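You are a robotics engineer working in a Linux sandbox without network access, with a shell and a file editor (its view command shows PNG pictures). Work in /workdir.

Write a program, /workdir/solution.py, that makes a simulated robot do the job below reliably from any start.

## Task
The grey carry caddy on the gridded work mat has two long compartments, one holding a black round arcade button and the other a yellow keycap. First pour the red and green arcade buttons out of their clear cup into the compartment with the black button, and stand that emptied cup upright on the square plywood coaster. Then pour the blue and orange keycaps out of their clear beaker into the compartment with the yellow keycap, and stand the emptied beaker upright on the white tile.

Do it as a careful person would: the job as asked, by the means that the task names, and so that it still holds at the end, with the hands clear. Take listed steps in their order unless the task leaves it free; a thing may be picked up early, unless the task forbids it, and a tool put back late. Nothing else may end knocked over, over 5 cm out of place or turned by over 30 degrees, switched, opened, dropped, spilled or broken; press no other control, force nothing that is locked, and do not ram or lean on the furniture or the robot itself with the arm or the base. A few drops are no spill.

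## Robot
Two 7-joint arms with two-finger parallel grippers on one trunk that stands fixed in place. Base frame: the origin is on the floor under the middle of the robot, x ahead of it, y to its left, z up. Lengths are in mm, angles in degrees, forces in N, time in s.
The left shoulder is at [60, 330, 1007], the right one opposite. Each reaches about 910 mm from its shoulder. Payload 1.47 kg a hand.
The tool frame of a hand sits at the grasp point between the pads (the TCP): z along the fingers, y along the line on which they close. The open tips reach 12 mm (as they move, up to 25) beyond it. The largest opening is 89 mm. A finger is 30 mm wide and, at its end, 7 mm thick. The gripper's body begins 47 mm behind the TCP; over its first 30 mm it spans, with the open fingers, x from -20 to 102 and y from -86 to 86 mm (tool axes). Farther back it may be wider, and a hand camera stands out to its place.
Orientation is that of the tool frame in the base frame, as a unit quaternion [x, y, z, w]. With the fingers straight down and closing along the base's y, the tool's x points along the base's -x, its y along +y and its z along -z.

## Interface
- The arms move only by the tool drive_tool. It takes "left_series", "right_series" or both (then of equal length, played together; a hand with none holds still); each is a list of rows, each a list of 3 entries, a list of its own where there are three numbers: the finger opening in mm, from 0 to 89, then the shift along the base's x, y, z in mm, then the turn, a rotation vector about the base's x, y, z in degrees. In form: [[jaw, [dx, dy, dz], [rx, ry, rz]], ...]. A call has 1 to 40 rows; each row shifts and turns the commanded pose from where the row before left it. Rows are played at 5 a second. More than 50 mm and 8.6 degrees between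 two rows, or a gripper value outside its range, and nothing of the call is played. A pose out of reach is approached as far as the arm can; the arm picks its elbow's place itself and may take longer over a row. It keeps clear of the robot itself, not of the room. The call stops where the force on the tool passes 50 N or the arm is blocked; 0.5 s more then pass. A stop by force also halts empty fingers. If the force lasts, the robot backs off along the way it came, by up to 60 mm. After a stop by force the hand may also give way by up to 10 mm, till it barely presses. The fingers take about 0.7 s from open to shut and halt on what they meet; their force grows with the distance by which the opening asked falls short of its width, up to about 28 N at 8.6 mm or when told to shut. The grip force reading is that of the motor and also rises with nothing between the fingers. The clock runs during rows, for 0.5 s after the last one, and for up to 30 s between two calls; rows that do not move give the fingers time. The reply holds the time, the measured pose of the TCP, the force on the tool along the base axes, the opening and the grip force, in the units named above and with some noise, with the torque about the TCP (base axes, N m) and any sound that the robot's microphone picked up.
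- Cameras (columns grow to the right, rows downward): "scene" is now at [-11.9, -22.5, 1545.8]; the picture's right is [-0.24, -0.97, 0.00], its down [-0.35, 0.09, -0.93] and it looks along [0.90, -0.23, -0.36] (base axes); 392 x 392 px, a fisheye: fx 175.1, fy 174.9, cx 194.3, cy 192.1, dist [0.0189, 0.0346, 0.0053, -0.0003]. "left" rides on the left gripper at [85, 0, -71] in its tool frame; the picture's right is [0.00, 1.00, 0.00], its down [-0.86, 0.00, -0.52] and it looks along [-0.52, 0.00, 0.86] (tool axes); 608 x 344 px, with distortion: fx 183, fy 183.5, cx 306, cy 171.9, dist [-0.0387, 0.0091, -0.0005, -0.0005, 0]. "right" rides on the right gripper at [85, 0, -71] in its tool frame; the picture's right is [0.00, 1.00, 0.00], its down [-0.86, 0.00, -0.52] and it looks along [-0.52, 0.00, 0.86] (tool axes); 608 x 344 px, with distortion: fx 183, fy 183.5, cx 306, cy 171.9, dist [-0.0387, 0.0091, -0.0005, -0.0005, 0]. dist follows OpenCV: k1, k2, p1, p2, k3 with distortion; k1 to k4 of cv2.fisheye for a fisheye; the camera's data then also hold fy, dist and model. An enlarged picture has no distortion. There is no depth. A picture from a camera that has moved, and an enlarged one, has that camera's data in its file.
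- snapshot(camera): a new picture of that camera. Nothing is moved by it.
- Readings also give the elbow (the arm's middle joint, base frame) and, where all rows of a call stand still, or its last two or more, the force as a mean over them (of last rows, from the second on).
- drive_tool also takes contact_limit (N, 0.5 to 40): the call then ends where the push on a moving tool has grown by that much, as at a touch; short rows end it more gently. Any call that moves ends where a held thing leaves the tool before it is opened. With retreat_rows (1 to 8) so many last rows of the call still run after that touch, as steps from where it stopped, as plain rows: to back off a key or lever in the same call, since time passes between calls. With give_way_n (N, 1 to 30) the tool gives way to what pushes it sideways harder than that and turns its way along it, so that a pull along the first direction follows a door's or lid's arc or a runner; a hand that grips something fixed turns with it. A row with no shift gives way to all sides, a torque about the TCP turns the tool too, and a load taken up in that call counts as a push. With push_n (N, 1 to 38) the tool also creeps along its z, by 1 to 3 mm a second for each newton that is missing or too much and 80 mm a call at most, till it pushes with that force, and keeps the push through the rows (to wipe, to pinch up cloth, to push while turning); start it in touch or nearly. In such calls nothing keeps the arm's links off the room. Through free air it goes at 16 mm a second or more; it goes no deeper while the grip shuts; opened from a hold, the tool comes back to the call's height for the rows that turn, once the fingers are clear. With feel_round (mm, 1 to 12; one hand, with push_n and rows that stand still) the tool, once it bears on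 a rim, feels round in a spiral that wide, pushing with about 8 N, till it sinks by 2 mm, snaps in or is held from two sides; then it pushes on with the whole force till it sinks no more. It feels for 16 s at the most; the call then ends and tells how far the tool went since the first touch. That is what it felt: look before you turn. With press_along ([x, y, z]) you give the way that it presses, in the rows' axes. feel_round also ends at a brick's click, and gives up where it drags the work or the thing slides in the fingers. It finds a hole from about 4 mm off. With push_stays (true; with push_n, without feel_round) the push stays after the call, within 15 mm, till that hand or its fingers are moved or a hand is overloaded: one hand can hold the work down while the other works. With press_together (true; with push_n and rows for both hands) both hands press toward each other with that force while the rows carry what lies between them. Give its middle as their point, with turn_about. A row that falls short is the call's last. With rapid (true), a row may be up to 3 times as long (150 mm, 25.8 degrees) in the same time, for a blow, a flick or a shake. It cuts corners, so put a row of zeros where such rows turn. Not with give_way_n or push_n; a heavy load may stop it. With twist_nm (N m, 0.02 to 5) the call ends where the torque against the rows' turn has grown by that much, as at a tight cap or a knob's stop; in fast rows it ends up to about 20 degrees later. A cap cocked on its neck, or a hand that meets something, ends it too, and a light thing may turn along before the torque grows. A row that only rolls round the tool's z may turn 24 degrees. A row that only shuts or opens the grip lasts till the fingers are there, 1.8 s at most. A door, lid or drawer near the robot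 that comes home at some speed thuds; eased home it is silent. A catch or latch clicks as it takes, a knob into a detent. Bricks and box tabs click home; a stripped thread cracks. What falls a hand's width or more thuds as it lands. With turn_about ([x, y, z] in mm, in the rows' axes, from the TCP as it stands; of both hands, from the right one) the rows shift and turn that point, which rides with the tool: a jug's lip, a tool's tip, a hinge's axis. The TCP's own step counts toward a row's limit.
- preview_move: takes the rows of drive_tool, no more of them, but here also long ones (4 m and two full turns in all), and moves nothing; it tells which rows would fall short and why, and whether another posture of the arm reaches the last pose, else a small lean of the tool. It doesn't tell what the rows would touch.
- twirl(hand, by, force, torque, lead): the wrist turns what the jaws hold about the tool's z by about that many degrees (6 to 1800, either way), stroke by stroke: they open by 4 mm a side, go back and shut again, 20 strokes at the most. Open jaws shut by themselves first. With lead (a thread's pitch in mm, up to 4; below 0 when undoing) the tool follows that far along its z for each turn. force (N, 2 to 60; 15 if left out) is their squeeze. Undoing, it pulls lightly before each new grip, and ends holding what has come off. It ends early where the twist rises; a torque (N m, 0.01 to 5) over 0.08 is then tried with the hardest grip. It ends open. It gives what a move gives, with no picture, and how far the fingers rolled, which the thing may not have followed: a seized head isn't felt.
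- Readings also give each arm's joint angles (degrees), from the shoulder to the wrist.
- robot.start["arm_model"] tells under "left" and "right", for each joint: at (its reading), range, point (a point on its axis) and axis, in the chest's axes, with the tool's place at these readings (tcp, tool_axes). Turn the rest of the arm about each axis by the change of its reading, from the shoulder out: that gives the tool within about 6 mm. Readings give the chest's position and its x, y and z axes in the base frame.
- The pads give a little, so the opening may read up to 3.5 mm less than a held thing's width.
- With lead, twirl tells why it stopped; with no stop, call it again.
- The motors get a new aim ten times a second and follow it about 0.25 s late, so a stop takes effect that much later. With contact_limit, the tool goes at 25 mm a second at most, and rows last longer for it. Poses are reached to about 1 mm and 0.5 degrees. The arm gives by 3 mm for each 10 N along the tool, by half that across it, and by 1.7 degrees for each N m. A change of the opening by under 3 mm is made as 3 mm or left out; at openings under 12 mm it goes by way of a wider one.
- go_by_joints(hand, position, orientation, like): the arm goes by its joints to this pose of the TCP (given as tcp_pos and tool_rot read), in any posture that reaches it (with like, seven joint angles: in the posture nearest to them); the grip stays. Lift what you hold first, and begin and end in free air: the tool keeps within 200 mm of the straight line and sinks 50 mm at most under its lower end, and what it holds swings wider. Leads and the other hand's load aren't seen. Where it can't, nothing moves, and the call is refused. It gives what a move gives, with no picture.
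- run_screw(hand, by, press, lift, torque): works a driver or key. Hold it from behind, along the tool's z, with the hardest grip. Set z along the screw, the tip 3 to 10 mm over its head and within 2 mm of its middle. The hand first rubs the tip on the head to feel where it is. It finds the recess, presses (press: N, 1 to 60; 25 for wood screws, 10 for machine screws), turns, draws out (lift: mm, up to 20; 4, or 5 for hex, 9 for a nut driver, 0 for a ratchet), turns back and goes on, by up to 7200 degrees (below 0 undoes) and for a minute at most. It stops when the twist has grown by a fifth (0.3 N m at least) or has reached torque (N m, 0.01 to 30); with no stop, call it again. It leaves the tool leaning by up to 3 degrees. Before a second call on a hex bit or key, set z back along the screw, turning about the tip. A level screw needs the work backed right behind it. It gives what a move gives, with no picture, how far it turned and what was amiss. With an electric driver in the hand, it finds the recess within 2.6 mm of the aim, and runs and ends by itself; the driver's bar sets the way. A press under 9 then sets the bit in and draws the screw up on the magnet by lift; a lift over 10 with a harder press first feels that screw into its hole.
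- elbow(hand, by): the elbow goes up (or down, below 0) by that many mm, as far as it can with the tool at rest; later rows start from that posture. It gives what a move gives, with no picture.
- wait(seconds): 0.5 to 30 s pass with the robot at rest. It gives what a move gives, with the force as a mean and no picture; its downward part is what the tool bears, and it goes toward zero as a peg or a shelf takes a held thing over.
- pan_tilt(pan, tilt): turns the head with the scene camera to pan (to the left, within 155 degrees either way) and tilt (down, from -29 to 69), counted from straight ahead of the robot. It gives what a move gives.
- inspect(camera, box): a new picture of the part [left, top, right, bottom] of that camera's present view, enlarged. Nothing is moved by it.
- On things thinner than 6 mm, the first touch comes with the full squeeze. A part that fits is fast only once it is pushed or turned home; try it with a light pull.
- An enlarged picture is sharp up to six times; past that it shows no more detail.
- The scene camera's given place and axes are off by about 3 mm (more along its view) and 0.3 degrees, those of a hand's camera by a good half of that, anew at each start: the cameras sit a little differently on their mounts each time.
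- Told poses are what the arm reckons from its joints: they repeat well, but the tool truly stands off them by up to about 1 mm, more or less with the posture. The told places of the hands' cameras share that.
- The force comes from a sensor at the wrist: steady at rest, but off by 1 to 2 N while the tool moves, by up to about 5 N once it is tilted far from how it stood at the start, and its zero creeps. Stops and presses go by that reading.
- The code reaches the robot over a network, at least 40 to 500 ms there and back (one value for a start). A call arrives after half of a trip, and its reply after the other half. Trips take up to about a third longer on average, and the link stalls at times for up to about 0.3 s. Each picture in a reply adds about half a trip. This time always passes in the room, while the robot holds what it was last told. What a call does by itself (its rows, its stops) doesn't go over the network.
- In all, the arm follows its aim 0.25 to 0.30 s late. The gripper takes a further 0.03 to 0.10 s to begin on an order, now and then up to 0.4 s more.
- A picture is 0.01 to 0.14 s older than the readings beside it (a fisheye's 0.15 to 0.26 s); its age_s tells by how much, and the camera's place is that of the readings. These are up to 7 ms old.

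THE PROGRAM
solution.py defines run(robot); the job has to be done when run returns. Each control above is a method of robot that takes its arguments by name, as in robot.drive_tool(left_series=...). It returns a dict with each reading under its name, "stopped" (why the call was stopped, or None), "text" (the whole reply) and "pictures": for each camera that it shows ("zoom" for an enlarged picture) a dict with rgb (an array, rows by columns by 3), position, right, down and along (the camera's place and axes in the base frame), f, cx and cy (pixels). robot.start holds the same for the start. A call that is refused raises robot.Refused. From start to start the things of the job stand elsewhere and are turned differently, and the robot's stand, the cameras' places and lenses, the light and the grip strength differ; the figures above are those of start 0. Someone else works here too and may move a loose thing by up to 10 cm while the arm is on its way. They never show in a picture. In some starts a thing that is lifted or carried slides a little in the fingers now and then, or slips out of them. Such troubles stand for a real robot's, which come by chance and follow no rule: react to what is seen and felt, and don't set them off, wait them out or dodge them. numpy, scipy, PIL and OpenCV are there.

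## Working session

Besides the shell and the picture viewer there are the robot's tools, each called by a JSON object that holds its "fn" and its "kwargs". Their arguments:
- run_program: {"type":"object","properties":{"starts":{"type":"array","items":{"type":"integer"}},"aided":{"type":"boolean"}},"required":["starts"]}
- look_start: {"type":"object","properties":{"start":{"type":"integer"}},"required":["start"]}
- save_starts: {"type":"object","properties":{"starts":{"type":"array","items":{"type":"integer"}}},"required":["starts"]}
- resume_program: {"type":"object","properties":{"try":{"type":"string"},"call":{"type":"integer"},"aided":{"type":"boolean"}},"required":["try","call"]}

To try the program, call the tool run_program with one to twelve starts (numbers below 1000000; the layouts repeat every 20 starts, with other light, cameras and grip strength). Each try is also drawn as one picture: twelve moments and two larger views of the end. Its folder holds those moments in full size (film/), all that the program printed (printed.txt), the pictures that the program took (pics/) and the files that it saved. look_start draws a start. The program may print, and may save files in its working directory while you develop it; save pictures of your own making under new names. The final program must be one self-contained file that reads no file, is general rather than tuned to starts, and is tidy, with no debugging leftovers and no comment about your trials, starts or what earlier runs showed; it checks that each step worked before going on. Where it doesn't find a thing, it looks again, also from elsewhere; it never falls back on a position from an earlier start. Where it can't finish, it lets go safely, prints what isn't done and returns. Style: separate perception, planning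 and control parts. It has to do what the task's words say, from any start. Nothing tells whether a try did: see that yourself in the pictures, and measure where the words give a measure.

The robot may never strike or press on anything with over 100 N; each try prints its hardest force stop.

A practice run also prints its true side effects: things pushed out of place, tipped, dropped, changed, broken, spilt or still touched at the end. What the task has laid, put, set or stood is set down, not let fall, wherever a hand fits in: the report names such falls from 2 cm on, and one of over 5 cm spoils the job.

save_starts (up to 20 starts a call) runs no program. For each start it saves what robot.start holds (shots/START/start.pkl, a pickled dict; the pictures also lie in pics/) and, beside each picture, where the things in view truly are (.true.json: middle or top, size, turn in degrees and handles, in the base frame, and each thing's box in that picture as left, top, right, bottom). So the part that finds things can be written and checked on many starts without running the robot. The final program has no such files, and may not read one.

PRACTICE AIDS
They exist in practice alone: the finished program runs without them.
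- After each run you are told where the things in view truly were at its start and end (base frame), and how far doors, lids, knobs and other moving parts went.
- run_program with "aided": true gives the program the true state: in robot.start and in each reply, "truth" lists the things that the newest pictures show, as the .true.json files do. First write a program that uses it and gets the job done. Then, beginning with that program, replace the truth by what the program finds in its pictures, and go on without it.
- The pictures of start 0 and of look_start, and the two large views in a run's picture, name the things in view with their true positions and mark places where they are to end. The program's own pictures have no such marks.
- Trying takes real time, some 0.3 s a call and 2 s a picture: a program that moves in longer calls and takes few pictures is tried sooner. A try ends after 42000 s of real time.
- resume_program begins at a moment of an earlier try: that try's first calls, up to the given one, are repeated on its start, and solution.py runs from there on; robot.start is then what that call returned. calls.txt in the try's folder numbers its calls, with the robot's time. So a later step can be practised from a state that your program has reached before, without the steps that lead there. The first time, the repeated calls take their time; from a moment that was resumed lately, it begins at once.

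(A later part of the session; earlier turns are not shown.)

```bash
cd /workdir && cat src/a_head.py src/b_see.py
```

```text
"""Pour two clear vessels into their compartments of a caddy and stand each on its pad.

The file has four parts: the things of the job, perception (pictures to places),
planning (places to paths) and control (driving the robot and checking each step).
Lengths are in mm and angles in degrees, in the base frame unless said otherwise.
"""

import itertools
from collections import namedtuple

import cv2
import numpy as np
from scipy.spatial.transform import Rotation

# ======================================================================================
# The things of the job, and common geometry
# ======================================================================================

Vessel = namedtuple("Vessel", "name height rim foot width piece_height contents")
Pad = namedtuple("Pad", "name side thickness colour")
Task = namedtuple("Task", "vessel marker pad")

CUP = Vessel("cup", 85.0, 37.0, 28.0, 73.5, 20.0, ("red", "green"))
BEAKER = Vessel("beaker", 95.0, 34.5, 33.0, 69.0, 11.0, ("blue", "orange"))
COASTER = Pad("coaster", 90.0, 5.0, "wood")
TILE = Pad("tile", 100.0, 7.0, "white")
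TASKS = (Task(CUP, "black", COASTER), Task(BEAKER, "yellow", TILE))

UP = np.array([0.0, 0.0, 1.0])
Pose = namedtuple("Pose", "p R")


def unit(vector):
    return vector / np.linalg.norm(vector, axis=-1, keepdims=True)


def heading(azimuth):
    """The level direction that lies `azimuth` to the left of straight ahead."""
    return np.array([np.cos(np.radians(azimuth)), np.sin(np.radians(azimuth)), 0.0])


def circle(centre, radius, count=16):
    """Points on a level circle."""
    return centre + radius * np.array([heading(360.0 * k / count) for k in range(count)])


def turn_matrix(rotation_vector):
    return Rotation.from_rotvec(rotation_vector, degrees=True).as_matrix()


def turn_between(first, second):
    """The rotation vector that takes one orientation to another."""
    return Rotation.from_matrix(second @ first.T).as_rotvec(degrees=True)


def shifted(pose, shift):
    return Pose(pose.p + shift, pose.R)


def at_height(pose, z):
    return Pose(np.array([pose.p[0], pose.p[1], z]), pose.R)


def between(first, second, share):
    """The pose that lies a share of the way from one pose to another."""
    return Pose(first.p + share * (second.p - first.p), turn_matrix(share * turn_between(first.R, second.R)) @ first.R)


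def is_upright(pose):
    return pose.R[2, 2] > 0.9


def level_gap(first, second):
    return float(np.linalg.norm(np.asarray(first)[:2] - np.asarray(second)[:2]))


class Caddy:
    """The caddy's place and shape. Its own x runs along the divider, its z up from its base."""

    HALF_LENGTH, HALF_WIDTH, CORNER, BEAD = 176.0, 126.0, 36.0, 4.0
    FLOOR, RIM, TOP = 4.0, 118.0, 210.0
    HANDLE_HALF_LENGTH, DIVIDER_HALF_WIDTH = 100.0, 6.0

    def __init__(self, centre, yaw):
        self.centre = np.asarray(centre, float)
        self.yaw = (yaw + 90.0) % 180.0 - 90.0
        self.axes = turn_matrix(self.yaw * UP)

    def to_base(self, points):
        return self.centre + np.asarray(points, float) @ self.axes.T

    def to_own(self, points):
        return (points - self.centre) @ self.axes

    def lies_at(self, centres, yaw):
        """Whether it lies at the given places with the given yaw, as nearly as a look can tell."""
        turn = abs((yaw - self.yaw + 90.0) % 180.0 - 90.0)
        return (np.linalg.norm(centres[..., :2] - self.centre[:2], axis=-1) < 14.0) & (turn < 2.5)

    @classmethod
    def beyond_rim(cls, own):
        """Level distance from the rim's middle line, below zero on its inner side."""
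        over = np.abs(own[..., :2]) - (cls.HALF_LENGTH - cls.CORNER, cls.HALF_WIDTH - cls.CORNER)
        outside = np.linalg.norm(np.maximum(over, 0.0), axis=-1)
        return outside + np.minimum(over.max(axis=-1), 0.0) - cls.CORNER

    def surrounds(self, points, margin=0.0):
        """Whether points, seen from above, lie within the rim or at most the margin beyond it."""
        return self.beyond_rim(self.to_own(points)) <= margin

    def distance(self, points):
        """Distance of points from the caddy's walls and divider."""
        own = self.to_own(points)
        x, y, z = np.abs(own[..., 0]), np.abs(own[..., 1]), own[..., 2]
        wall = np.hypot(np.maximum(np.abs(self.beyond_rim(own)) - self.BEAD, 0.0), np.maximum(z - self.RIM, 0.0))
        slope = (self.TOP - self.RIM) / (self.HALF_LENGTH - self.HANDLE_HALF_LENGTH)
        off_slope = (z - self.RIM + slope * (x - self.HALF_LENGTH)) / np.hypot(1.0, slope)
        off_plate = np.maximum(np.maximum(off_slope, z - self.TOP), x - self.HALF_LENGTH)
        divider = np.hypot(np.maximum(y - self.DIVIDER_HALF_WIDTH, 0.0), np.maximum(off_plate, 0.0))
        return np.minimum(wall, divider)


def vessel_rings(vessel, count, levels):
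    """Points on the vessel's wall, about the middle of its foot with z along its axis."""
    rings = [circle(level * vessel.height * UP, vessel.foot + level * (vessel.rim - vessel.foot), count)
             for level in levels]
    return np.vstack(rings)


# ======================================================================================
# Perception
# ======================================================================================

REACH_LOW, REACH_HIGH = np.array([300.0, -800.0]), np.array([1100.0, 800.0])
FINGER_ROW, PALM_ROW = 0.57, 0.86   # shares of a hand camera's picture above the fingers and above the palm
OUT_OF_SIGHT = -1000.0


def lattice(*ranges):
    return np.stack(np.meshgrid(*ranges, indexing="ij"), axis=-1).reshape(-1, len(ranges))


def span(reach, step):
    return np.arange(-reach, reach + step / 2, step)


def ramp(values, start, width):
    return np.clip((values - start) / width, 0.0, 1.0)


def blurred(image, sigma):
    return cv2.GaussianBlur(image, (0, 0), sigma)


def slopes(image):
    """An image's derivatives along its columns and along its rows."""
    return cv2.Sobel(image, cv2.CV_32F, 1, 0, scale=0.125), cv2.Sobel(image, cv2.CV_32F, 0, 1, scale=0.125)


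def white_balanced(rgb):
    """The picture with its greyish parts made grey."""
    low, high = rgb.min(axis=2), rgb.max(axis=2)
    greyish = rgb[(low > 0.8 * high) & (low > 60.0) & (high < 245.0)]
    if len(greyish) < 500:
        return rgb
    return rgb / np.median(greyish / greyish.mean(axis=1, keepdims=True), axis=0)


class View:
    """A picture together with the camera that took it."""

    def __init__(self, picture, on_hand=False):
        self.rgb = white_balanced(np.asarray(picture["rgb"], np.float32))
        self.eye = np.array(picture["position"], float)
        self.axes = np.column_stack([picture["right"], picture["down"], picture["along"]])
        self.focal = np.array([picture["f"], picture.get("fy", picture["f"])])
        self.middle = np.array([picture["cx"], picture["cy"]])
        self.distortion = picture.get("dist", [0.0] * 5)
        rows = np.linspace(0.0, 1.0, len(self.rgb))[:, None] * np.full(self.rgb.shape[1], on_hand)
        self.free, self.off_palm = (rows < FINGER_ROW).astype(np.float32), (rows < PALM_ROW).astype(np.float32)
        self.shade = np.log(self.rgb.mean(axis=2) + 12.0)

    def project(self, points):
        """Pixels (column, row) of points; those out of sight land far outside the picture."""
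        own = (points - self.eye) @ self.axes
        depth = np.maximum(own[..., 2], 1e-3)
        x, y = own[..., 0] / depth, own[..., 1] / depth
        square = np.minimum(x * x + y * y, 6.0)
        k1, k2, p1, p2, k3 = self.distortion
        gain = 1.0 + square * (k1 + square * (k2 + square * k3))
        bent = np.stack([x * gain + 2 * p1 * x * y + p2 * (square + 2 * x * x),
                         y * gain + 2 * p2 * x * y + p1 * (square + 2 * y * y)], axis=-1)
        return np.where(square[..., None] < 6.0, bent * self.focal + self.middle, OUT_OF_SIGHT).astype(np.float32)

    def box(self, points):
        """The part of the picture that holds the points."""
        pixels, size = self.project(points), self.rgb.shape[1::-1]
        return np.clip([pixels.min(axis=0), pixels.max(axis=0)], 0, size).astype(int).ravel().tolist()

    def covered(self, points):
        """A mask of the part of the picture that the points span."""
        pixels, mask = self.project(points).astype(np.int32), np.zeros_like(self.free)
        in_sight = pixels[pixels[:, 0] != OUT_OF_SIGHT]
        return cv2.fillConvexPoly(mask, cv2.convexHull(in_sight), 1.0) if len(in_sight) else mask


def sampled(image, pixels):
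    """An image's values at a table of pixels, zero outside it."""
    return cv2.remap(image, pixels, None, cv2.INTER_LINEAR, borderMode=cv2.BORDER_CONSTANT)


class Grid:
    """Level points at even spacing: x grows with the row and y with the column."""

    def __init__(self, z, step, near=None, reach=0.0):
        low, high = (REACH_LOW, REACH_HIGH) if near is None else (near[:2] - reach, near[:2] + reach)
        x, y = np.meshgrid(*(np.arange(low[k], high[k] + step / 2, step) for k in (0, 1)), indexing="ij")
        self.step, self.points = step, np.stack([x, y, np.full_like(x, z)], axis=-1)

    def seen_from_above(self, view, image, mask):
        """An image of the view, redrawn on the grid, and where that lies within the mask."""
        pixels = view.project(self.points)
        valid = cv2.erode((sampled(mask, pixels) > 0.999).astype(np.float32), np.ones((5, 5), np.uint8))
        return cv2.remap(image, pixels, None, cv2.INTER_LINEAR, borderMode=cv2.BORDER_REPLICATE), valid

    def along_outline(self, image, offsets, weights=1.0):
        """For each grid point, the weighted mean of the image at the given level offsets from it."""
        half = int(np.abs(offsets).max() / self.step) + 1
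        kernel = np.zeros((2 * half + 1, 2 * half + 1), np.float32)
        np.add.at(kernel, tuple(np.rint(offsets[:, :2] / self.step).astype(int).T + half), weights / len(offsets))
        return cv2.filter2D(image, -1, kernel, borderType=cv2.BORDER_CONSTANT)

    def best(self, scores):
        """The place and the value of the highest score."""
        return self.points[np.unravel_index(scores.argmax(), scores.shape)], float(scores.max())


# ---- the bench


def fine_pattern(grid, view):
    shade, valid = grid.seen_from_above(view, blurred(view.shade, grid.step / 5.0), view.free)
    detail = blurred(shade, 0.8) - blurred(shade, 2.5)
    return valid * detail / np.sqrt(blurred(detail * detail, 5.0) + 4e-4)


def find_table(pairs):
    """The height of the bench: the level on which the two views of each pair show the same pattern."""
    def agreement(z, step):
        grid = Grid(z, step)
        return sum((fine_pattern(grid, first) * fine_pattern(grid, second)).mean() for first, second in pairs)

    rough = max(np.arange(600.0, 1000.0, 8.0), key=lambda z: agreement(z, 5.0))
    return float(max(rough + span(8.0, 1.0), key=lambda z: agreement(z, 2.5)))


# ---- the caddy


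def rim_side(half_length, half_width):
    """Points along the side of the rim that lies `half_length` out along x, and the outward direction at each."""
    straight = half_width - Caddy.CORNER
    along = span(straight + Caddy.CORNER * np.pi / 4, 5.0)
    on_straight = np.clip(along, -straight, straight)
    angle = (along - on_straight) / Caddy.CORNER
    outward = np.column_stack([np.cos(angle), np.sin(angle)])
    return lattice([half_length - Caddy.CORNER], on_straight) + Caddy.CORNER * outward, outward


def turned(points, yaw):
    return points @ turn_matrix(yaw * UP)[:2, :2].T


def bright_lines(grid, view):
    """Narrow bright lines on the grid, as the cosine and sine of twice the direction across them."""
    shade, valid = grid.seen_from_above(view, view.shade, view.off_palm)
    along_y, along_x = slopes(blurred(shade, 3.5 / grid.step))
    (xy, xx), yy = slopes(along_x), slopes(along_y)[0]
    lines = np.stack([yy - xx, -2 * xy]) * (4.0 / grid.step) ** 2
    return valid * (xx + yy < 0) * lines / (np.linalg.norm(lines, axis=0) + 0.03)


def match_rim(views, grid, yaws, known):
    """The best place, score and yaw. The sides' scores are multiplied, so that all four have to show."""
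    def side_score(points, outward, out):
        offsets, (x, y) = turned(points, out), turned(outward, out).T
        score = grid.along_outline(cosines, offsets, x * x - y * y) + grid.along_outline(sines, offsets, 2 * x * y)
        return np.maximum(score, 0.0) + 0.02

    lines = np.mean([bright_lines(grid, view) for view in views], axis=0, dtype=np.float32)
    cosines, sines = (blurred(part, 0.7) for part in lines)
    sides = 2 * [rim_side(Caddy.HALF_LENGTH, Caddy.HALF_WIDTH), rim_side(Caddy.HALF_WIDTH, Caddy.HALF_LENGTH)]
    matches = []
    for yaw in yaws:
        scores = [side_score(*side, yaw + 90.0 * k) for k, side in enumerate(sides)]
        unmoved = known is not None and known.lies_at(grid.points, yaw)
        matches.append(grid.best(np.prod(scores, axis=0) ** 0.25 * (1.0 + 0.5 * unmoved)) + (yaw,))
    return max(matches, key=lambda match: match[1])


def find_caddy(views, table, known=None):
    """The caddy, found by the bright bead of its rim: the known one unless it has clearly moved; None if not seen."""
    z = table + Caddy.RIM - 2.0
    centre, _, yaw = match_rim(views, Grid(z, 4.0), np.arange(-90.0, 90.0, 3.0), known)
    centre, score, yaw = match_rim(views, Grid(z, 2.0, centre, 240.0), yaw + span(2.0, 0.5), known)
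    DEBUG['score'] = score
    if score < 0.22:
        return None
    return known if known is not None and known.lies_at(centre, yaw) else Caddy((centre[0], centre[1], table), yaw)


# ---- the pads


def pad_evidence(grid, view, pad):
    """On the grid: the direction in which it turns brighter, and how much it has the pad's colour."""
    rgb, valid = grid.seen_from_above(view, view.rgb, view.free)
    along_y, along_x = slopes(blurred(np.log(rgb[..., 0] + 12.0), 0.8))
    rise = np.stack([along_x, along_y])
    warmth = (rgb[..., 0] - rgb[..., 2]) / (rgb[..., 0] + 20.0)
    warm = ramp(warmth, 0.1, 0.1)
    colour = ramp(rgb[..., 0], 90.0, 40.0) * (warm if pad.colour == "wood" else 1.0 - warm)
    return valid * rise / (np.linalg.norm(rise, axis=0) + 0.08), valid * colour


def match_pad(view, pad, caddy, grid, yaws):
    """The best place, score and yaw. The clearest side is left out, so that a mere edge or corner counts little."""
    rise, colour = pad_evidence(grid, view, pad)
    inside = cv2.blur(colour, (int(0.6 * pad.side / grid.step) | 1,) * 2)
    weight = (0.2 + 0.8 * inside) * ~caddy.surrounds(grid.points)
    edge = pad.side * lattice((0.5,), span(0.46, 0.04))
    matches = []
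    for yaw in yaws:
        sides = np.array([grid.along_outline(np.tensordot(-heading(out)[:2], rise, 1), turned(edge, out))
                          for out in yaw + np.arange(0.0, 360.0, 90.0)])
        edges = (sides.sum(axis=0) - sides.max(axis=0)) / 3
        matches.append(grid.best(edges * weight) + (yaw,))
    return max(matches, key=lambda match: match[1])


def find_pad(views, pad, caddy, near=None):
    """The middle of a pad's top, found as a bright square of its size and colour; None if it is not seen."""
    z, found = caddy.centre[2] + pad.thickness, []
    for view in views:
        centre, _, yaw = match_pad(view, pad, caddy, Grid(z, 4.0, near, 200.0), np.arange(0.0, 90.0, 5.0))
        found.append(match_pad(view, pad, caddy, Grid(z, 1.5, centre, pad.side), yaw + span(4.0, 1.0)))
    centre, score, _ = max(found, key=lambda match: match[1])
    DEBUG['score'] = [round(f[1], 2) for f in found]
    expected = near is not None and level_gap(centre, near) < 25.0
    return centre if score > (0.2 if expected else 0.45) else None


# ---- the loose pieces

Colour = namedtuple("Colour", "hue spread saturation")
COLOURS = {"red": Colour(358.0, 16.0, 0.11), "green": Colour(128.0, 38.0, 0.09), "blue": Colour(230.0, 18.0, 0.27),
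           "orange": Colour(16.0, 11.0, 0.36), "yellow": Colour(48.0, 12.0, 0.3)}


def colour_share(view, colour):
    """For each pixel, from 0 to 1: how clearly it has the colour."""
    hue, saturation, value = cv2.split(cv2.cvtColor(blurred(view.rgb, 0.7), cv2.COLOR_RGB2HSV))
    nearness = 1.0 - np.abs((hue - colour.hue + 180.0) % 360.0 - 180.0) / colour.spread
    return ramp(nearness, -0.2, 0.4) * ramp(saturation, colour.saturation, 0.1) * ramp(value, 35.0, 25.0)


def contents_evidence(view, vessel, grid):
    """For each of the vessel's pieces and each place of its foot, from 0 to 1: how clearly the piece shows in it."""
    size = int(2 * (vessel.foot - 6.0) / grid.step) | 1
    disc = cv2.getStructuringElement(cv2.MORPH_ELLIPSE, (size, size))
    pixels = view.project(grid.points + vessel.piece_height * UP)
    evidence = []
    for colour in vessel.contents:
        share = sampled(colour_share(view, COLOURS[colour]) * view.free, pixels)
        spots = blurred(share, 4.0 / grid.step) - 1.5 * blurred(share, 22.0 / grid.step)
        evidence.append(cv2.dilate(np.clip(spots / 0.3, 0.0, 1.0), disc).ravel())
    return evidence


# ---- the vessels


def edge_field(view, sigma):
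    """Edge strength from 0 to 1, as the cosine and sine of twice the direction across the edge."""
    across, down = slopes(blurred(np.log(view.rgb + 30.0), 0.6))
    xx, yy, xy = (blurred(product.mean(axis=2), sigma) for product in (across * across, down * down, across * down))
    energy = xx + yy + 1e-9
    strength = np.sqrt(energy) / (np.sqrt(energy) + 0.025)
    return np.stack([xx - yy, 2 * xy], axis=-1) * (view.off_palm * strength / energy)[..., None]


def vessel_outline(vessel, feet, axes, eye):
    """Points and directions of the lines that a vessel shows to an eye: its flanks, rim and foot."""
    feet, axes = np.broadcast_arrays(feet[:, None], axes[:, None])
    eye_height = np.sum((eye - feet) * axes, axis=-1, keepdims=True)
    sideways = eye - feet - eye_height * axes
    front = unit(sideways)
    beside = np.cross(axes, front)
    flare = (vessel.rim - vessel.foot) / vessel.height
    cos = np.clip((vessel.foot + flare * eye_height) / np.linalg.norm(sideways, axis=-1, keepdims=True), -1.0, 1.0)
    heights = np.linspace(0.06, 0.94, 14)[:, None] * vessel.height
    lines = []
    for side in (-1.0, 1.0):
        out = cos * front + side * np.sqrt(1.0 - cos * cos) * beside
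        lines.append((feet + heights * axes + (vessel.foot + flare * heights) * out, axes + flare * out))
    for height, radius, angle in ((vessel.height, vessel.rim, np.linspace(-np.pi, np.pi, 28, endpoint=False)),
                                  (0.5, vessel.foot, np.linspace(-1.1, 1.1, 16)),
                                  (3.0, vessel.foot - 2.0, np.pi + np.linspace(-1.1, 1.1, 10))):
        cos, sin = np.cos(angle)[:, None], np.sin(angle)[:, None]
        lines.append((feet + height * axes + radius * (cos * front + sin * beside), cos * beside - sin * front))
    lines = [np.broadcast_arrays(*line) for line in lines]
    return tuple(np.concatenate(part, axis=1) for part in zip(*lines))


def outline_scores(view, field, vessel, feet, axes=UP[None], foot_stress=0.0):
    """For each pose of the vessel: how well the picture's edges follow its outline, with a stress on the foot's end."""
    points, directions = vessel_outline(vessel, feet, axes, view.eye)
    pixels = view.project(points)
    x, y = np.moveaxis(view.project(points + 0.5 * directions) - pixels, -1, 0)
    edges = sampled(field, pixels)
    follows = ((y * y - x * x) * edges[..., 0] - 2 * x * y * edges[..., 1]) / (x * x + y * y + 1e-9)
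    levels = (points[0] - feet[0]) @ axes[0] / vessel.height
    return np.average(follows, axis=1, weights=1.0 + foot_stress * (1.0 - 2.0 * levels))


def fit_standing(views, vessel, feet, preference=0.0):
    """The foot, near one of the given ones and on its level, whose outline fits the views best, and its scores."""
    def scores(places, sigma):
        return np.array([outline_scores(view, edge_field(view, sigma), vessel, places) for view in views])

    rough = feet[np.argmax(scores(feet, 1.5).mean(axis=0) + preference)]
    nearby = rough + lattice(span(8.0, 1.0), span(8.0, 1.0), span(4.0, 2.0))
    fine = scores(nearby, 0.8)
    best = fine.mean(axis=0).argmax()
    return np.append(nearby[best, :2], rough[2]), fine[:, best]


def find_filled(views, vessel, table, near=None):
    """The middle of a standing vessel's foot, by the pieces in it and its outline; None if it is not seen."""
    grid = Grid(table, 3.0, near, 150.0)
    feet = grid.points.reshape(-1, 3)
    pieces = np.array([contents_evidence(view, vessel, grid) for view in views])
    together = np.sqrt((pieces.mean(axis=0) + 0.02).prod(axis=0))
    likely = np.argsort(-together)[:600]
    foot, outline = fit_standing(views, vessel, feet[likely], 0.5 * together[likely])
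    shown = pieces[..., np.linalg.norm(feet - foot, axis=1) < 12.0].max(axis=(0, 2)) > 0.4
    DEBUG['score'] = (round(float(pieces[..., np.linalg.norm(feet - foot, axis=1) < 12.0].max(axis=(0, 2)).min()), 2), round(float(outline.max()), 2))
    seen = (shown.all() and outline.max() > 0.2) or (shown.any() and near is not None and outline.max() > 0.33)
    return foot if seen else None


def find_standing(views, vessel, near, reach):
    """The middle of a standing vessel's foot, by its outline alone; None if it is not seen within the reach."""
    foot, outline = fit_standing(views, vessel, Grid(near[2], 3.0, near, reach).points.reshape(-1, 3))
    DEBUG['score'] = (1.0, round(float(outline.mean()), 2)); DEBUG['each'] = outline.round(2)
    return foot if outline.mean() > 0.32 else None


def find_lying(views, vessel, caddy, pad_place, near, reach):
    """The pose of the foot of a vessel on its side, with x downward; None if it is not seen within the reach.

    Its ends are told apart by the taper, and by the thick foot showing more clearly than the thin rim.
    The pad is left out of the pictures, since its straight edges could pass for the vessel's flanks.
    """
    def best_fit(middles, azimuths, sigma):
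        fields = [edge_field(view, sigma) * (1.0 - view.covered(circle(pad_place, 78.0)))[..., None] for view in views]
        fits = []
        for azimuth in azimuths:
            turn = turn_matrix(azimuth * UP) @ turn_matrix((0.0, 90.0 - taper, 0.0))
            feet = middles - vessel.height / 2 * turn[:, 2]
            scores = np.mean([outline_scores(view, field, vessel, feet, turn.T[2:], 0.7)
                              for view, field in zip(views, fields)], axis=0)
            fits.append((scores.max(), azimuth, middles[scores.argmax()], Pose(feet[scores.argmax()], turn)))
        DEBUG['score'] = (1.0, round(float(max(fits)[0]), 2)); DEBUG['both'] = [round(float(max(f)[0]), 2) for f in (fits[:9], fits[9:])]; DEBUG['az'] = float(max(fits)[1] % 360)
        return max(fits)

    taper = np.degrees(np.arctan((vessel.rim - vessel.foot) / vessel.height))
    points = Grid(caddy.centre[2] + (vessel.rim + vessel.foot) / 2, 5.0, near, reach).points
    beside_caddy = points[~caddy.surrounds(points, 20.0)]
    if not len(beside_caddy):
        return None
    _, azimuth, middle, _ = best_fit(beside_caddy, np.arange(0.0, 360.0, 10.0), 1.8)
    score, _, _, pose = best_fit(middle + lattice(span(9.0, 1.5), span(9.0, 1.5), span(4.0, 2.0)),
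                                 azimuth + lattice((0.0, 180.0), span(8.0, 2.0)).sum(axis=1), 0.8)
    return pose if score > 0.34 else None


def find_hold(view, vessel, hand, hold):
    """The pose of the held vessel in the tool frame, which changes as it slides and swivels in the fingers."""
    usual = usual_hold(vessel)
    grip = usual.p + (vessel.height - GRIP_DEPTH) * usual.R[:, 2]
    change = np.zeros(4)
    for sigma, reaches, steps in ((1.5, (27.0, 2.0, 27.0, 20.0), (3.0, 2.0, 3.0, 2.5)),
                                  (0.8, (3.0, 1.0, 3.0, 3.0), (1.0, 1.0, 1.0, 1.0))):
        changes = change + lattice(*map(span, reaches, steps))
        turns = turn_matrix(changes[:, 3:] * (0.0, 1.0, 0.0))
        feet, axes = grip + changes[:, :3] + turns @ (usual.p - grip), turns @ usual.R[:, 2]
        scores = outline_scores(view, edge_field(view, sigma), vessel, hand.p + feet @ hand.R.T, axes @ hand.R.T)
        slide, swivel = np.linalg.norm(feet - hold.p, axis=1), np.linalg.norm(axes - hold.R[:, 2], axis=1)
        best = np.argmax(scores - 0.002 * slide - 0.2 * swivel)
        change = changes[best]
    DEBUG['score'] = round(float(scores[best]), 2); DEBUG['change'] = change
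    return Pose(feet[best], turns[best] @ usual.R)


def holds_pieces(view, vessel, load):
    """Whether a piece lies on the bottom of the upright vessel in the hand."""
    wall = vessel_rings(vessel, 24, (0.0, (vessel.piece_height + 8.0) / vessel.height)) * (0.85, 0.85, 1.0)
    bottom = view.covered(load.p + wall @ load.R.T)
    shares = [np.average(colour_share(view, COLOURS[colour]), weights=bottom) for colour in vessel.contents]
    DEBUG['share'] = np.round(shares, 3)
    return max(shares) > 0.012


# ---- what lies in the caddy


def on_floor(view, image, caddy, side):
    """An image of the view, redrawn on a compartment's floor with a pixel for each mm, where that is in sight."""
    own = lattice(span(162.0, 1.0), side * (58.0 + span(52.0, 1.0)), [Caddy.FLOOR + 8.0]).reshape(325, 105, 3)
    eye = caddy.to_own(view.eye)
    at_rim = own + (eye - own) * (Caddy.RIM - own[..., 2:]) / (eye[2] - own[..., 2:])
    in_sight = (Caddy.beyond_rim(at_rim) < -Caddy.BEAD) & (side * at_rim[..., 1] > Caddy.DIVIDER_HALF_WIDTH)
    return sampled(image, view.project(caddy.to_base(own))), in_sight


def piece_evidence(view, caddy, side, colour):
    """From 0 to 1: how clearly a piece of the colour lies in a compartment."""
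    if colour == "black":
        shade, in_sight = on_floor(view, view.shade, caddy, side)
        around = cv2.morphologyEx(blurred(shade, 2.0), cv2.MORPH_CLOSE, np.ones((41, 41), np.uint8))
        share = ramp(around - shade, 0.3, 0.3)
    else:
        against_grey = COLOURS[colour]._replace(saturation=0.18)
        share, in_sight = on_floor(view, colour_share(view, against_grey), caddy, side)
    return float(blurred(share * in_sight, 5.0).max())


def find_in_compartment(views, vessel, caddy, side):
    """The middle of the foot of a vessel that stands in a compartment; None if it is not seen there."""
    feet = caddy.to_base(lattice(span(132.0, 3.0), side * (62.0 + span(21.0, 3.0)), [Caddy.FLOOR]))
    foot, outline = fit_standing(views, vessel, feet)
    DEBUG['score'] = (1.0, round(float(outline.mean()), 2)); DEBUG['each'] = outline.round(2)
    return foot if outline.mean() > 0.36 else None


def find_black_side(views, caddy):
    """The side (1 or -1) with the black button, the yellow keycap being on the other; None if unclear."""
    def evidence(side, colour):
        return max(piece_evidence(view, caddy, side, colour) for view in views)

    lead = sum(side * (evidence(side, "black") - evidence(side, "yellow")) for side in (1, -1))
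    DEBUG['score'] = round(lead, 2)
    return int(np.sign(lead)) if abs(lead) > 0.6 else None
```

```bash
cd /workdir && cat src/c_plan.py
```

```text
# ======================================================================================
# Planning
# ======================================================================================

OPEN = 89.0
GRIP_SLANT = 45.0       # how far the fingers point below level when they hold an upright vessel
GRIP_DEPTH = 25.0       # how far below its rim they hold it
GRIP_REACH = 6.0        # how far beyond the TCP its axis passes
STAND_OFF = 105.0       # length of the straight way in to a grasp
CARRY_GAP = 44.0        # height of a carried vessel over a pad or a rim: more than it can slide in the fingers
CAMERA_PLACE = np.array([85.0, 0.0, -71.0])
SIGHT_ANGLE = 17.0      # from the fingers' direction to the middle of the camera's free view
HAND_OFFSETS = (30, 40, 20, 50, 60, 10, 75, 0, -15, 90, -30)
TILTS = (0, 30, 60, 80, 95, 110, 125, 140)
LEAST_GAP = 6.0
ELBOW, STRETCHED = 3, 22.0      # the elbow's place among the joints, and its angle in a stretched arm
RIGHTING_HOLDS = ((45.0, 0.0), (45.0, 180.0), (30.0, 180.0), (15.0, 180.0), (0.0, 180.0))   # slant and roll
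STEEP_HOLDS = ((88.0, 0.0), (83.0, 0.0), (76.0, 0.0))
RIGHTING_HEIGHT = 70.0


class Arm:
    """Kinematics of one arm, for many postures at once. Joint angles are in radians."""

    def __init__(self, start, side):
        model = start["arm_model"][side]
        chest, origin = np.array(start["chest axes"]).T, np.array(start["chest position"])
        self.inward = 1.0 if side == "right" else -1.0
        self.rest = np.radians(model["at"])
        self.low, self.high = np.radians(model["range"]).T
        self.low[ELBOW] = np.radians(STRETCHED)
        self.points = np.array(model["point"]) @ chest.T + origin
        self.axes = unit(np.array(model["axis"]) @ chest.T)
        self.tcp = chest @ model["tcp"] + origin
        self.tool = Rotation.from_matrix(chest @ np.array(model["tool_axes"]).T).as_matrix()

    def azimuth(self, point, offset=0.0):
        """The direction from the shoulder to a point, turned by `offset` toward the robot's middle."""
        way = np.asarray(point)[:2] - self.points[0, :2]
        return np.degrees(np.arctan2(way[1], way[0])) + self.inward * offset

    def forward(self, joints):
        turn, shift = np.tile(np.eye(3), (len(joints), 1, 1)), np.zeros((len(joints), 3))
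        points, axes = [], []
        for point, axis, angle in zip(self.points, self.axes, (joints - self.rest).T):
            points.append(turn @ point + shift)
            axes.append(turn @ axis)
            turn = turn @ Rotation.from_rotvec(angle[:, None] * axis).as_matrix()
            shift = points[-1] - turn @ point
        return turn @ self.tcp + shift, turn @ self.tool, np.stack(points, 1), np.stack(axes, 1)

    def toward(self, joints, places, turns, rounds=2):
        """Least joint motion toward the poses, as the robot's own controller makes it."""
        for _ in range(rounds):
            tcp, tool, points, axes = self.forward(joints)
            twist = Rotation.from_matrix(turns @ tool.transpose(0, 2, 1)).as_rotvec()
            error = np.hstack([(places - tcp) / 300.0, twist])
            columns = np.concatenate([np.cross(axes, tcp[:, None] - points) / 300.0, axes], axis=2)
            normal = columns.transpose(0, 2, 1) @ columns + 1e-4 * np.eye(6)
            step = (columns @ np.linalg.solve(normal, error[..., None]))[..., 0]
            joints = joints + step * (0.4 / np.maximum(np.abs(step).max(axis=1, keepdims=True), 0.4))
        return joints, np.linalg.norm(error[:, :3], axis=1) * 300.0, points

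    def easy_posture(self, pose):
        """Joint angles in degrees for a pose, with the elbow up and the wrist free to roll for pouring."""
        seed = np.radians([[-10.0, 0.0, 5.0, 100.0, 20.0, 70.0, 130.0]])
        return np.degrees(self.toward(seed, pose.p[None], pose.R[None], rounds=30)[0][0])


def hand_balls(opening):
    """Balls (x, y, z, radius) that cover the hand, in the tool frame."""
    half = opening / 2
    balls = [(89, 0, -82, 22), (55, 0, -105, 18)] + [(0, 0, z, 45) for z in (-180, -220, -260)]
    for side in (-1, 1):
        balls += [(x, side * (half + 5), z, 8) for x in (-8, 8) for z in (12, -5, -22)]
        balls += [(0, side * (half + 12), -40, 20), (0, side * (half + 24), -68, 20)]
        balls += [(0, side * 18, z, 38) for z in (-80, -110, -140)]
    return np.array(balls, float)


def usual_hold(vessel, slant=GRIP_SLANT, roll=0.0):
    """The pose of a gripped vessel's foot in the tool frame; a roll of 180 puts the camera on the high side."""
    upright = (slanted_hand(0.0, slant) @ turn_matrix(roll * UP)).T
    return Pose(GRIP_REACH * UP - (vessel.height - GRIP_DEPTH) * upright[:, 2], upright)


def load_balls(vessel, hold):
    """Balls that cover the hand and the vessel in it, with some room under its foot for sliding."""
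    wall = hold.p + vessel_rings(vessel, 16, (-0.22, 0.0, 0.33, 0.66, 1.0)) @ hold.R.T
    return np.vstack([hand_balls(vessel.width), np.column_stack([wall, np.ones(len(wall))])])


def slanted_hand(azimuth, slant):
    """Fingers along the azimuth and slanting down, closing level, with the camera on the low side."""
    ahead, slant = heading(azimuth), np.radians(slant)
    z = np.cos(slant) * ahead - np.sin(slant) * UP
    x = -np.sin(slant) * ahead - np.cos(slant) * UP
    return np.column_stack([x, np.cross(z, x), z])


def azimuth_of(pose):
    return np.degrees(np.arctan2(pose.R[1, 2], pose.R[0, 2]))


def viewing_pose(eye, target, azimuth):
    """The hand's pose that puts its camera at `eye` with `target` clear of the fingers."""
    sight = unit(target - eye)
    ahead = unit(heading(azimuth) - (heading(azimuth) @ sight) * sight)
    cos, sin = np.cos(np.radians(SIGHT_ANGLE)), np.sin(np.radians(SIGHT_ANGLE))
    x, z = -cos * ahead - sin * sight, cos * sight - sin * ahead
    turn = np.column_stack([x, np.cross(z, x), z])
    return Pose(eye - turn @ CAMERA_PLACE, turn)


def lookout_pose(arm, ahead=0.0, inward=0.0):
    """Where a hand waits (high, out to its own side, with a view of the bench), or a place near that."""
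    place = arm.points[0] + (440.0 + ahead, (inward - 50.0) * arm.inward, 195.0)
    return Pose(place, slanted_hand(25.0 * arm.inward, 80.0))


def pose_holding(hold, foot, azimuth, frame=np.eye(3)):
    """The hand's pose that has the vessel's foot at `foot` and its axis along the frame's z, upright by default."""
    turn = frame @ turn_matrix(azimuth * UP) @ hold.R.T
    return Pose(foot - turn @ hold.p, turn)


def hold_of(foot, hand):
    """The hold that a hand's pose gives on a vessel, whose x is taken to lie along the fingers."""
    axis = foot.R[:, 2] @ hand.R
    beside = unit(np.cross(axis, UP))
    return Pose((foot.p - hand.p) @ hand.R, np.column_stack([np.cross(beside, axis), beside, axis]))


def backed_off(pose, distance):
    return shifted(pose, -distance * pose.R[:, 2])


class Scene:
    """What is known of the bench: the obstacles, and the places of the things of the job."""

    def __init__(self):
        self.table = None
        self.caddy = None
        self.vessels = {}
        self.pads = {}
        self.compartments = {}

    def clearance(self, balls, ignore=None):
        """The least gap from balls (last but one axis) to the caddy and the vessels; for big ones, to the bench too."""
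        centres, radii = balls[..., :3], balls[..., 3]
        gap = np.minimum(self.caddy.distance(centres), np.where(radii > 10.0, centres[..., 2] - self.table, np.inf))
        for vessel, foot in self.vessels.items():
            if vessel != ignore:
                beside = np.linalg.norm(centres[..., :2] - foot[:2], axis=-1) - vessel.rim
                above = centres[..., 2] - foot[2] - vessel.height
                gap = np.minimum(gap, np.hypot(np.maximum(beside, 0.0), np.maximum(above, 0.0)))
        return (gap - radii).min(axis=-1)


def placed_balls(balls, places, turns):
    centres = places[..., None, :] + np.einsum("...ij,kj->...ki", turns, balls[:, :3])
    return np.concatenate([centres, np.broadcast_to(balls[:, 3:], centres.shape[:-1] + (1,))], axis=-1)


def fine_steps(paths, step=20.0, turn_step=6.0):
    """Paths with equally many poses, cut into small steps: arrays of places and of turns."""
    places = np.array([[pose.p for pose in path] for path in paths])
    turns = np.array([[pose.R for pose in path] for path in paths])
    fine_places, fine_turns = [], []
    for k in range(places.shape[1] - 1):
        shift = places[:, k + 1] - places[:, k]
        twist = Rotation.from_matrix(turns[:, k + 1] @ turns[:, k].transpose(0, 2, 1)).as_rotvec(degrees=True)
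        size = max(np.linalg.norm(shift, axis=1).max() / step, np.linalg.norm(twist, axis=1).max() / turn_step)
        for share in np.linspace(0.0, 1.0, int(size) + 2)[1:]:
            fine_places.append(places[:, k] + share * shift)
            fine_turns.append(turn_matrix(share * twist) @ turns[:, k])
    return np.stack(fine_places, 1), np.stack(fine_turns, 1)


class Planner:
    """Rehearses paths for one hand from its present pose, and ranks them."""

    def __init__(self, arm, scene, pose, joints, balls):
        self.arm, self.scene, self.pose, self.balls = arm, scene, pose, balls
        self.joints = np.radians(joints)
        self.joints[ELBOW] = max(self.joints[ELBOW], np.radians(STRETCHED + 10.0))

    def rank(self, paths, costs=0.0, ignore=None):
        """The paths that keep clear of things, the easiest for the arm first."""
        places, turns = fine_steps([[self.pose] + path for path in paths])
        gaps = self.scene.clearance(placed_balls(self.balls, places, turns), ignore)
        gap_now = self.scene.clearance(placed_balls(self.balls, *self.pose), ignore)
        joints, track, miss = np.tile(self.joints, (len(paths), 1)), [], 0.0
        for k in range(places.shape[1]):
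            joints, error, points = self.arm.toward(joints, places[:, k], turns[:, k])
            forearm = points[:, 4, None] + np.linspace(0.0, 0.6, 4)[:, None] * (points[:, 3] - points[:, 4])[:, None]
            forearm = np.concatenate([forearm, np.full(forearm.shape[:2] + (1,), 55.0)], axis=-1)
            gaps[:, k] = np.minimum(gaps[:, k], self.scene.clearance(forearm))
            track.append(joints)
            miss = np.maximum(miss, error)
        track = np.stack(track, 1)
        room = np.degrees(np.minimum(track - self.arm.low, self.arm.high - track)).min(axis=1)
        moves = np.degrees(np.abs(np.diff(track, axis=1)))
        gap = gaps.min(axis=1)
        costs = (costs + 0.004 * moves.sum(axis=(1, 2)) + 0.05 * moves.max(axis=(1, 2), initial=0.0)
                 + 0.04 * (np.maximum(20.0 - room, 0.0) ** 2).sum(axis=1) + np.maximum(miss - 6.0, 0.0)
                 + 0.02 * np.maximum(24.0 - gap, 0.0) ** 2)
        return [paths[k] for k in np.argsort(costs) if gap[k] >= min(LEAST_GAP, gap_now - 1.0)]

    def routes(self, goals, costs, tails=None, ignore=None, descents=(1.0,)):
        """Ranked paths to any of the goals, each followed by its tail.

        They go straight, or over the top and down at one of the given shares of the way, rather early than late.
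        """
        paths, totals = [], []
        for goal, cost, tail in zip(goals, costs, tails or itertools.repeat([])):
            paths.append([between(self.pose, goal, share) for share in (0.25, 0.5, 0.75)] + [goal] + tail)
            totals.append(cost + 3.0 * np.mean(descents))
            for rise, share in itertools.product((150.0, 230.0, 310.0), descents):
                z, edge = max(self.scene.table + rise, self.pose.p[2], goal.p[2]), between(self.pose, goal, share)
                paths.append([at_height(self.pose, z), at_height(edge, z), at_height(edge, goal.p[2]), goal] + tail)
                totals.append(cost + 3.0 * share + 0.3 + rise / 400.0)
        return self.rank(paths, np.array(totals), ignore)

    def to_view(self, eyes, target, offsets):
        """Paths to a pose whose camera looks at the target from one of the given places."""
        choices = list(itertools.product(eyes, offsets))
        goals = [viewing_pose(eye, target, self.arm.azimuth(target, offset)) for eye, offset in choices]
        return self.routes(goals, 0.05 * np.arange(len(goals)))

    def to_close_view(self, target, elevation, offset):
        """Paths to a pose that looks down at a point from close by, from about the given direction."""
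        steep = np.radians(elevation)
        aheads = [heading(self.arm.azimuth(target, offset + more)) for more in (0.0, -15.0, 15.0)]
        eyes = [target + 270.0 * (np.sin(steep) * UP - np.cos(steep) * ahead) for ahead in aheads]
        return self.to_view(eyes, target, offset + np.array([0.0, -15.0, 15.0, -30.0, 30.0]))

    def to_compartment_view(self, side, along):
        """Paths to a pose that sees a compartment's floor from over the given place along it."""
        caddy = self.scene.caddy
        eyes = [caddy.to_base((along, side * 70.0, height)) for height in (400.0, 360.0)]
        return self.to_view(eyes, caddy.to_base((-20.0, side * 62.0, Caddy.FLOOR)), (180, 165, 195, 150, 210))

    def to_grasp(self, vessel):
        """Paths that end with the stand-off pose and the grasp."""
        foot, hold = self.scene.vessels[vessel], usual_hold(vessel)
        grasps = [pose_holding(hold, foot, self.arm.azimuth(foot, offset)) for offset in HAND_OFFSETS]
        return self.routes([backed_off(grasp, STAND_OFF) for grasp in grasps], 0.15 * np.arange(len(grasps)),
                           [[grasp] for grasp in grasps], ignore=vessel)

    def to_rescue(self, vessel, stray, spot):
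        """Paths that take a vessel from above: one that lies on its side, or one that stands in the caddy.

        They end with the stand-off pose, the grasp, a lifted pose and one with the vessel upright over the spot.
        Above the grasp the hand may lean toward its shoulder, to stay in reach.
        """
        caddy, across = self.scene.caddy, heading(self.arm.azimuth(stray.p) - 90.0)
        if is_upright(stray):
            toward_divider = caddy.yaw - 90.0 * np.sign(caddy.to_own(stray.p)[1])
            frame, holds, lift = turn_matrix(toward_divider * UP), STEEP_HOLDS, Caddy.RIM + CARRY_GAP
        else:
            frame, holds, lift = stray.R, RIGHTING_HOLDS, RIGHTING_HEIGHT
        goals, costs, tails = [], [], []
        for (slant, roll), spin, lean, offset in itertools.product(holds, span(18.0, 9.0), (0.0, 20.0), (30, -10, 70)):
            hold = usual_hold(vessel, slant, roll)
            grasp = pose_holding(hold, stray.p, spin, frame)
            leaning = Pose(grasp.p, turn_matrix(lean * across) @ grasp.R)
            upright = pose_holding(hold, spot + lift * UP, self.arm.azimuth(spot, offset))
            goals.append(shifted(leaning, -STAND_OFF * grasp.R[:, 2]))
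            costs.append(0.1 * abs(spin) + 0.03 * (GRIP_SLANT - slant) + 0.2 * lean)
            tails.append([grasp, shifted(leaning, (lift - 10.0) * UP), upright])
        return self.routes(goals, costs, tails, ignore=vessel)

    def to_upright(self, hold, spot):
        """Paths that turn the vessel upright, high over the spot."""
        azimuths = [self.arm.azimuth(spot, offset) for offset in HAND_OFFSETS]
        goals = [pose_holding(hold, spot + RIGHTING_HEIGHT * UP, azimuth) for azimuth in azimuths]
        return self.routes(goals, 0.05 * np.arange(len(goals)))

    def to_set_down(self, hold, spot):
        """Paths that keep the vessel low where they can, and end with a pose just over the spot and one on it."""
        stands = [pose_holding(hold, spot, self.arm.azimuth(spot, offset)) for offset in HAND_OFFSETS]
        released = np.array([min(self.scene.clearance(placed_balls(hand_balls(OPEN), *backed_off(stand, way)))
                                 for way in (0.0, 35.0, 70.0)) for stand in stands])
        costs = 0.15 * np.arange(len(stands)) + 0.02 * np.maximum(24.0 - released, 0.0) ** 2
        return self.routes([shifted(stand, CARRY_GAP * UP) for stand in stands], costs, [[stand] for stand in stands],
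                           descents=(0.3, 0.45, 0.6, 0.8, 1.0))

    def pour_poses(self, vessel, hold, side, tilts, along, swing, grip_side, last_spin):
        """Poses that tip the vessel over a compartment, its mouth toward the robot, as low as is safe.

        `along` is the lip's place along the compartment, `swing` turns the mouth toward the
        outer wall, and the hand rolls round the vessel's axis so that it stays above it.
        """
        caddy = self.scene.caddy
        mouth = -heading(caddy.yaw - side * swing)
        beside = np.cross(mouth, UP) * grip_side
        lip = caddy.to_base((along, side * (70.0 + 0.25 * swing), Caddy.RIM))
        spins = np.interp(tilts, (0, 60, 95, 125), (135, 90, 40 + last_spin / 2, last_spin))
        lifts = np.arange(-5.0, 220.0, 5.0)
        poses, heights = [], []
        for tilt, spin in zip(np.radians(tilts), np.radians(spins)):
            axis = np.sin(tilt) * mouth + np.cos(tilt) * UP
            top = np.sin(tilt) * UP - np.cos(tilt) * mouth
            to_hand = np.cos(spin) * top + np.sin(spin) * beside
            turn = np.column_stack([-to_hand, np.cross(axis, -to_hand), axis]) @ hold.R.T
            place = lip + vessel.rim * top - vessel.height * axis - turn @ hold.p
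            gaps = self.scene.clearance(placed_balls(self.balls, place + lifts[:, None] * UP, turn))
            foot_low = (vessel.height * axis[2] - (vessel.rim - vessel.foot) * top[2]) - lifts
            too_near = np.flatnonzero((gaps < 16.0) | (foot_low > -CARRY_GAP * axis[2]))
            lift = lifts[min(too_near[-1] + 1, len(lifts) - 1)] if len(too_near) else lifts[0]
            poses.append(Pose(place + lift * UP, turn))
            heights.append(lift)
        return poses, heights

    def to_pour(self, vessel, hold, side, last_tilt):
        """Paths that rise, go over the compartment on the given side and end with one pose for each tilt."""
        paths, costs, tilts = [], [], [tilt for tilt in TILTS if tilt <= last_tilt]
        for choice in itertools.product((-70.0, -35.0, 0.0), (0.0, 10.0, 20.0, 30.0),
                                        {side, -self.arm.inward}, (20.0, 35.0, 50.0)):
            poses, heights = self.pour_poses(vessel, hold, side, tilts, *choice)
            z = max(poses[0].p[2], self.pose.p[2])
            paths.append([at_height(self.pose, z), at_height(poses[0], z)] + poses)
            costs.append(0.05 * np.mean(heights[3:]) + 0.03 * choice[1] + 0.004 * abs(choice[0] + 35.0))
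        return self.rank(paths, np.array(costs))
```

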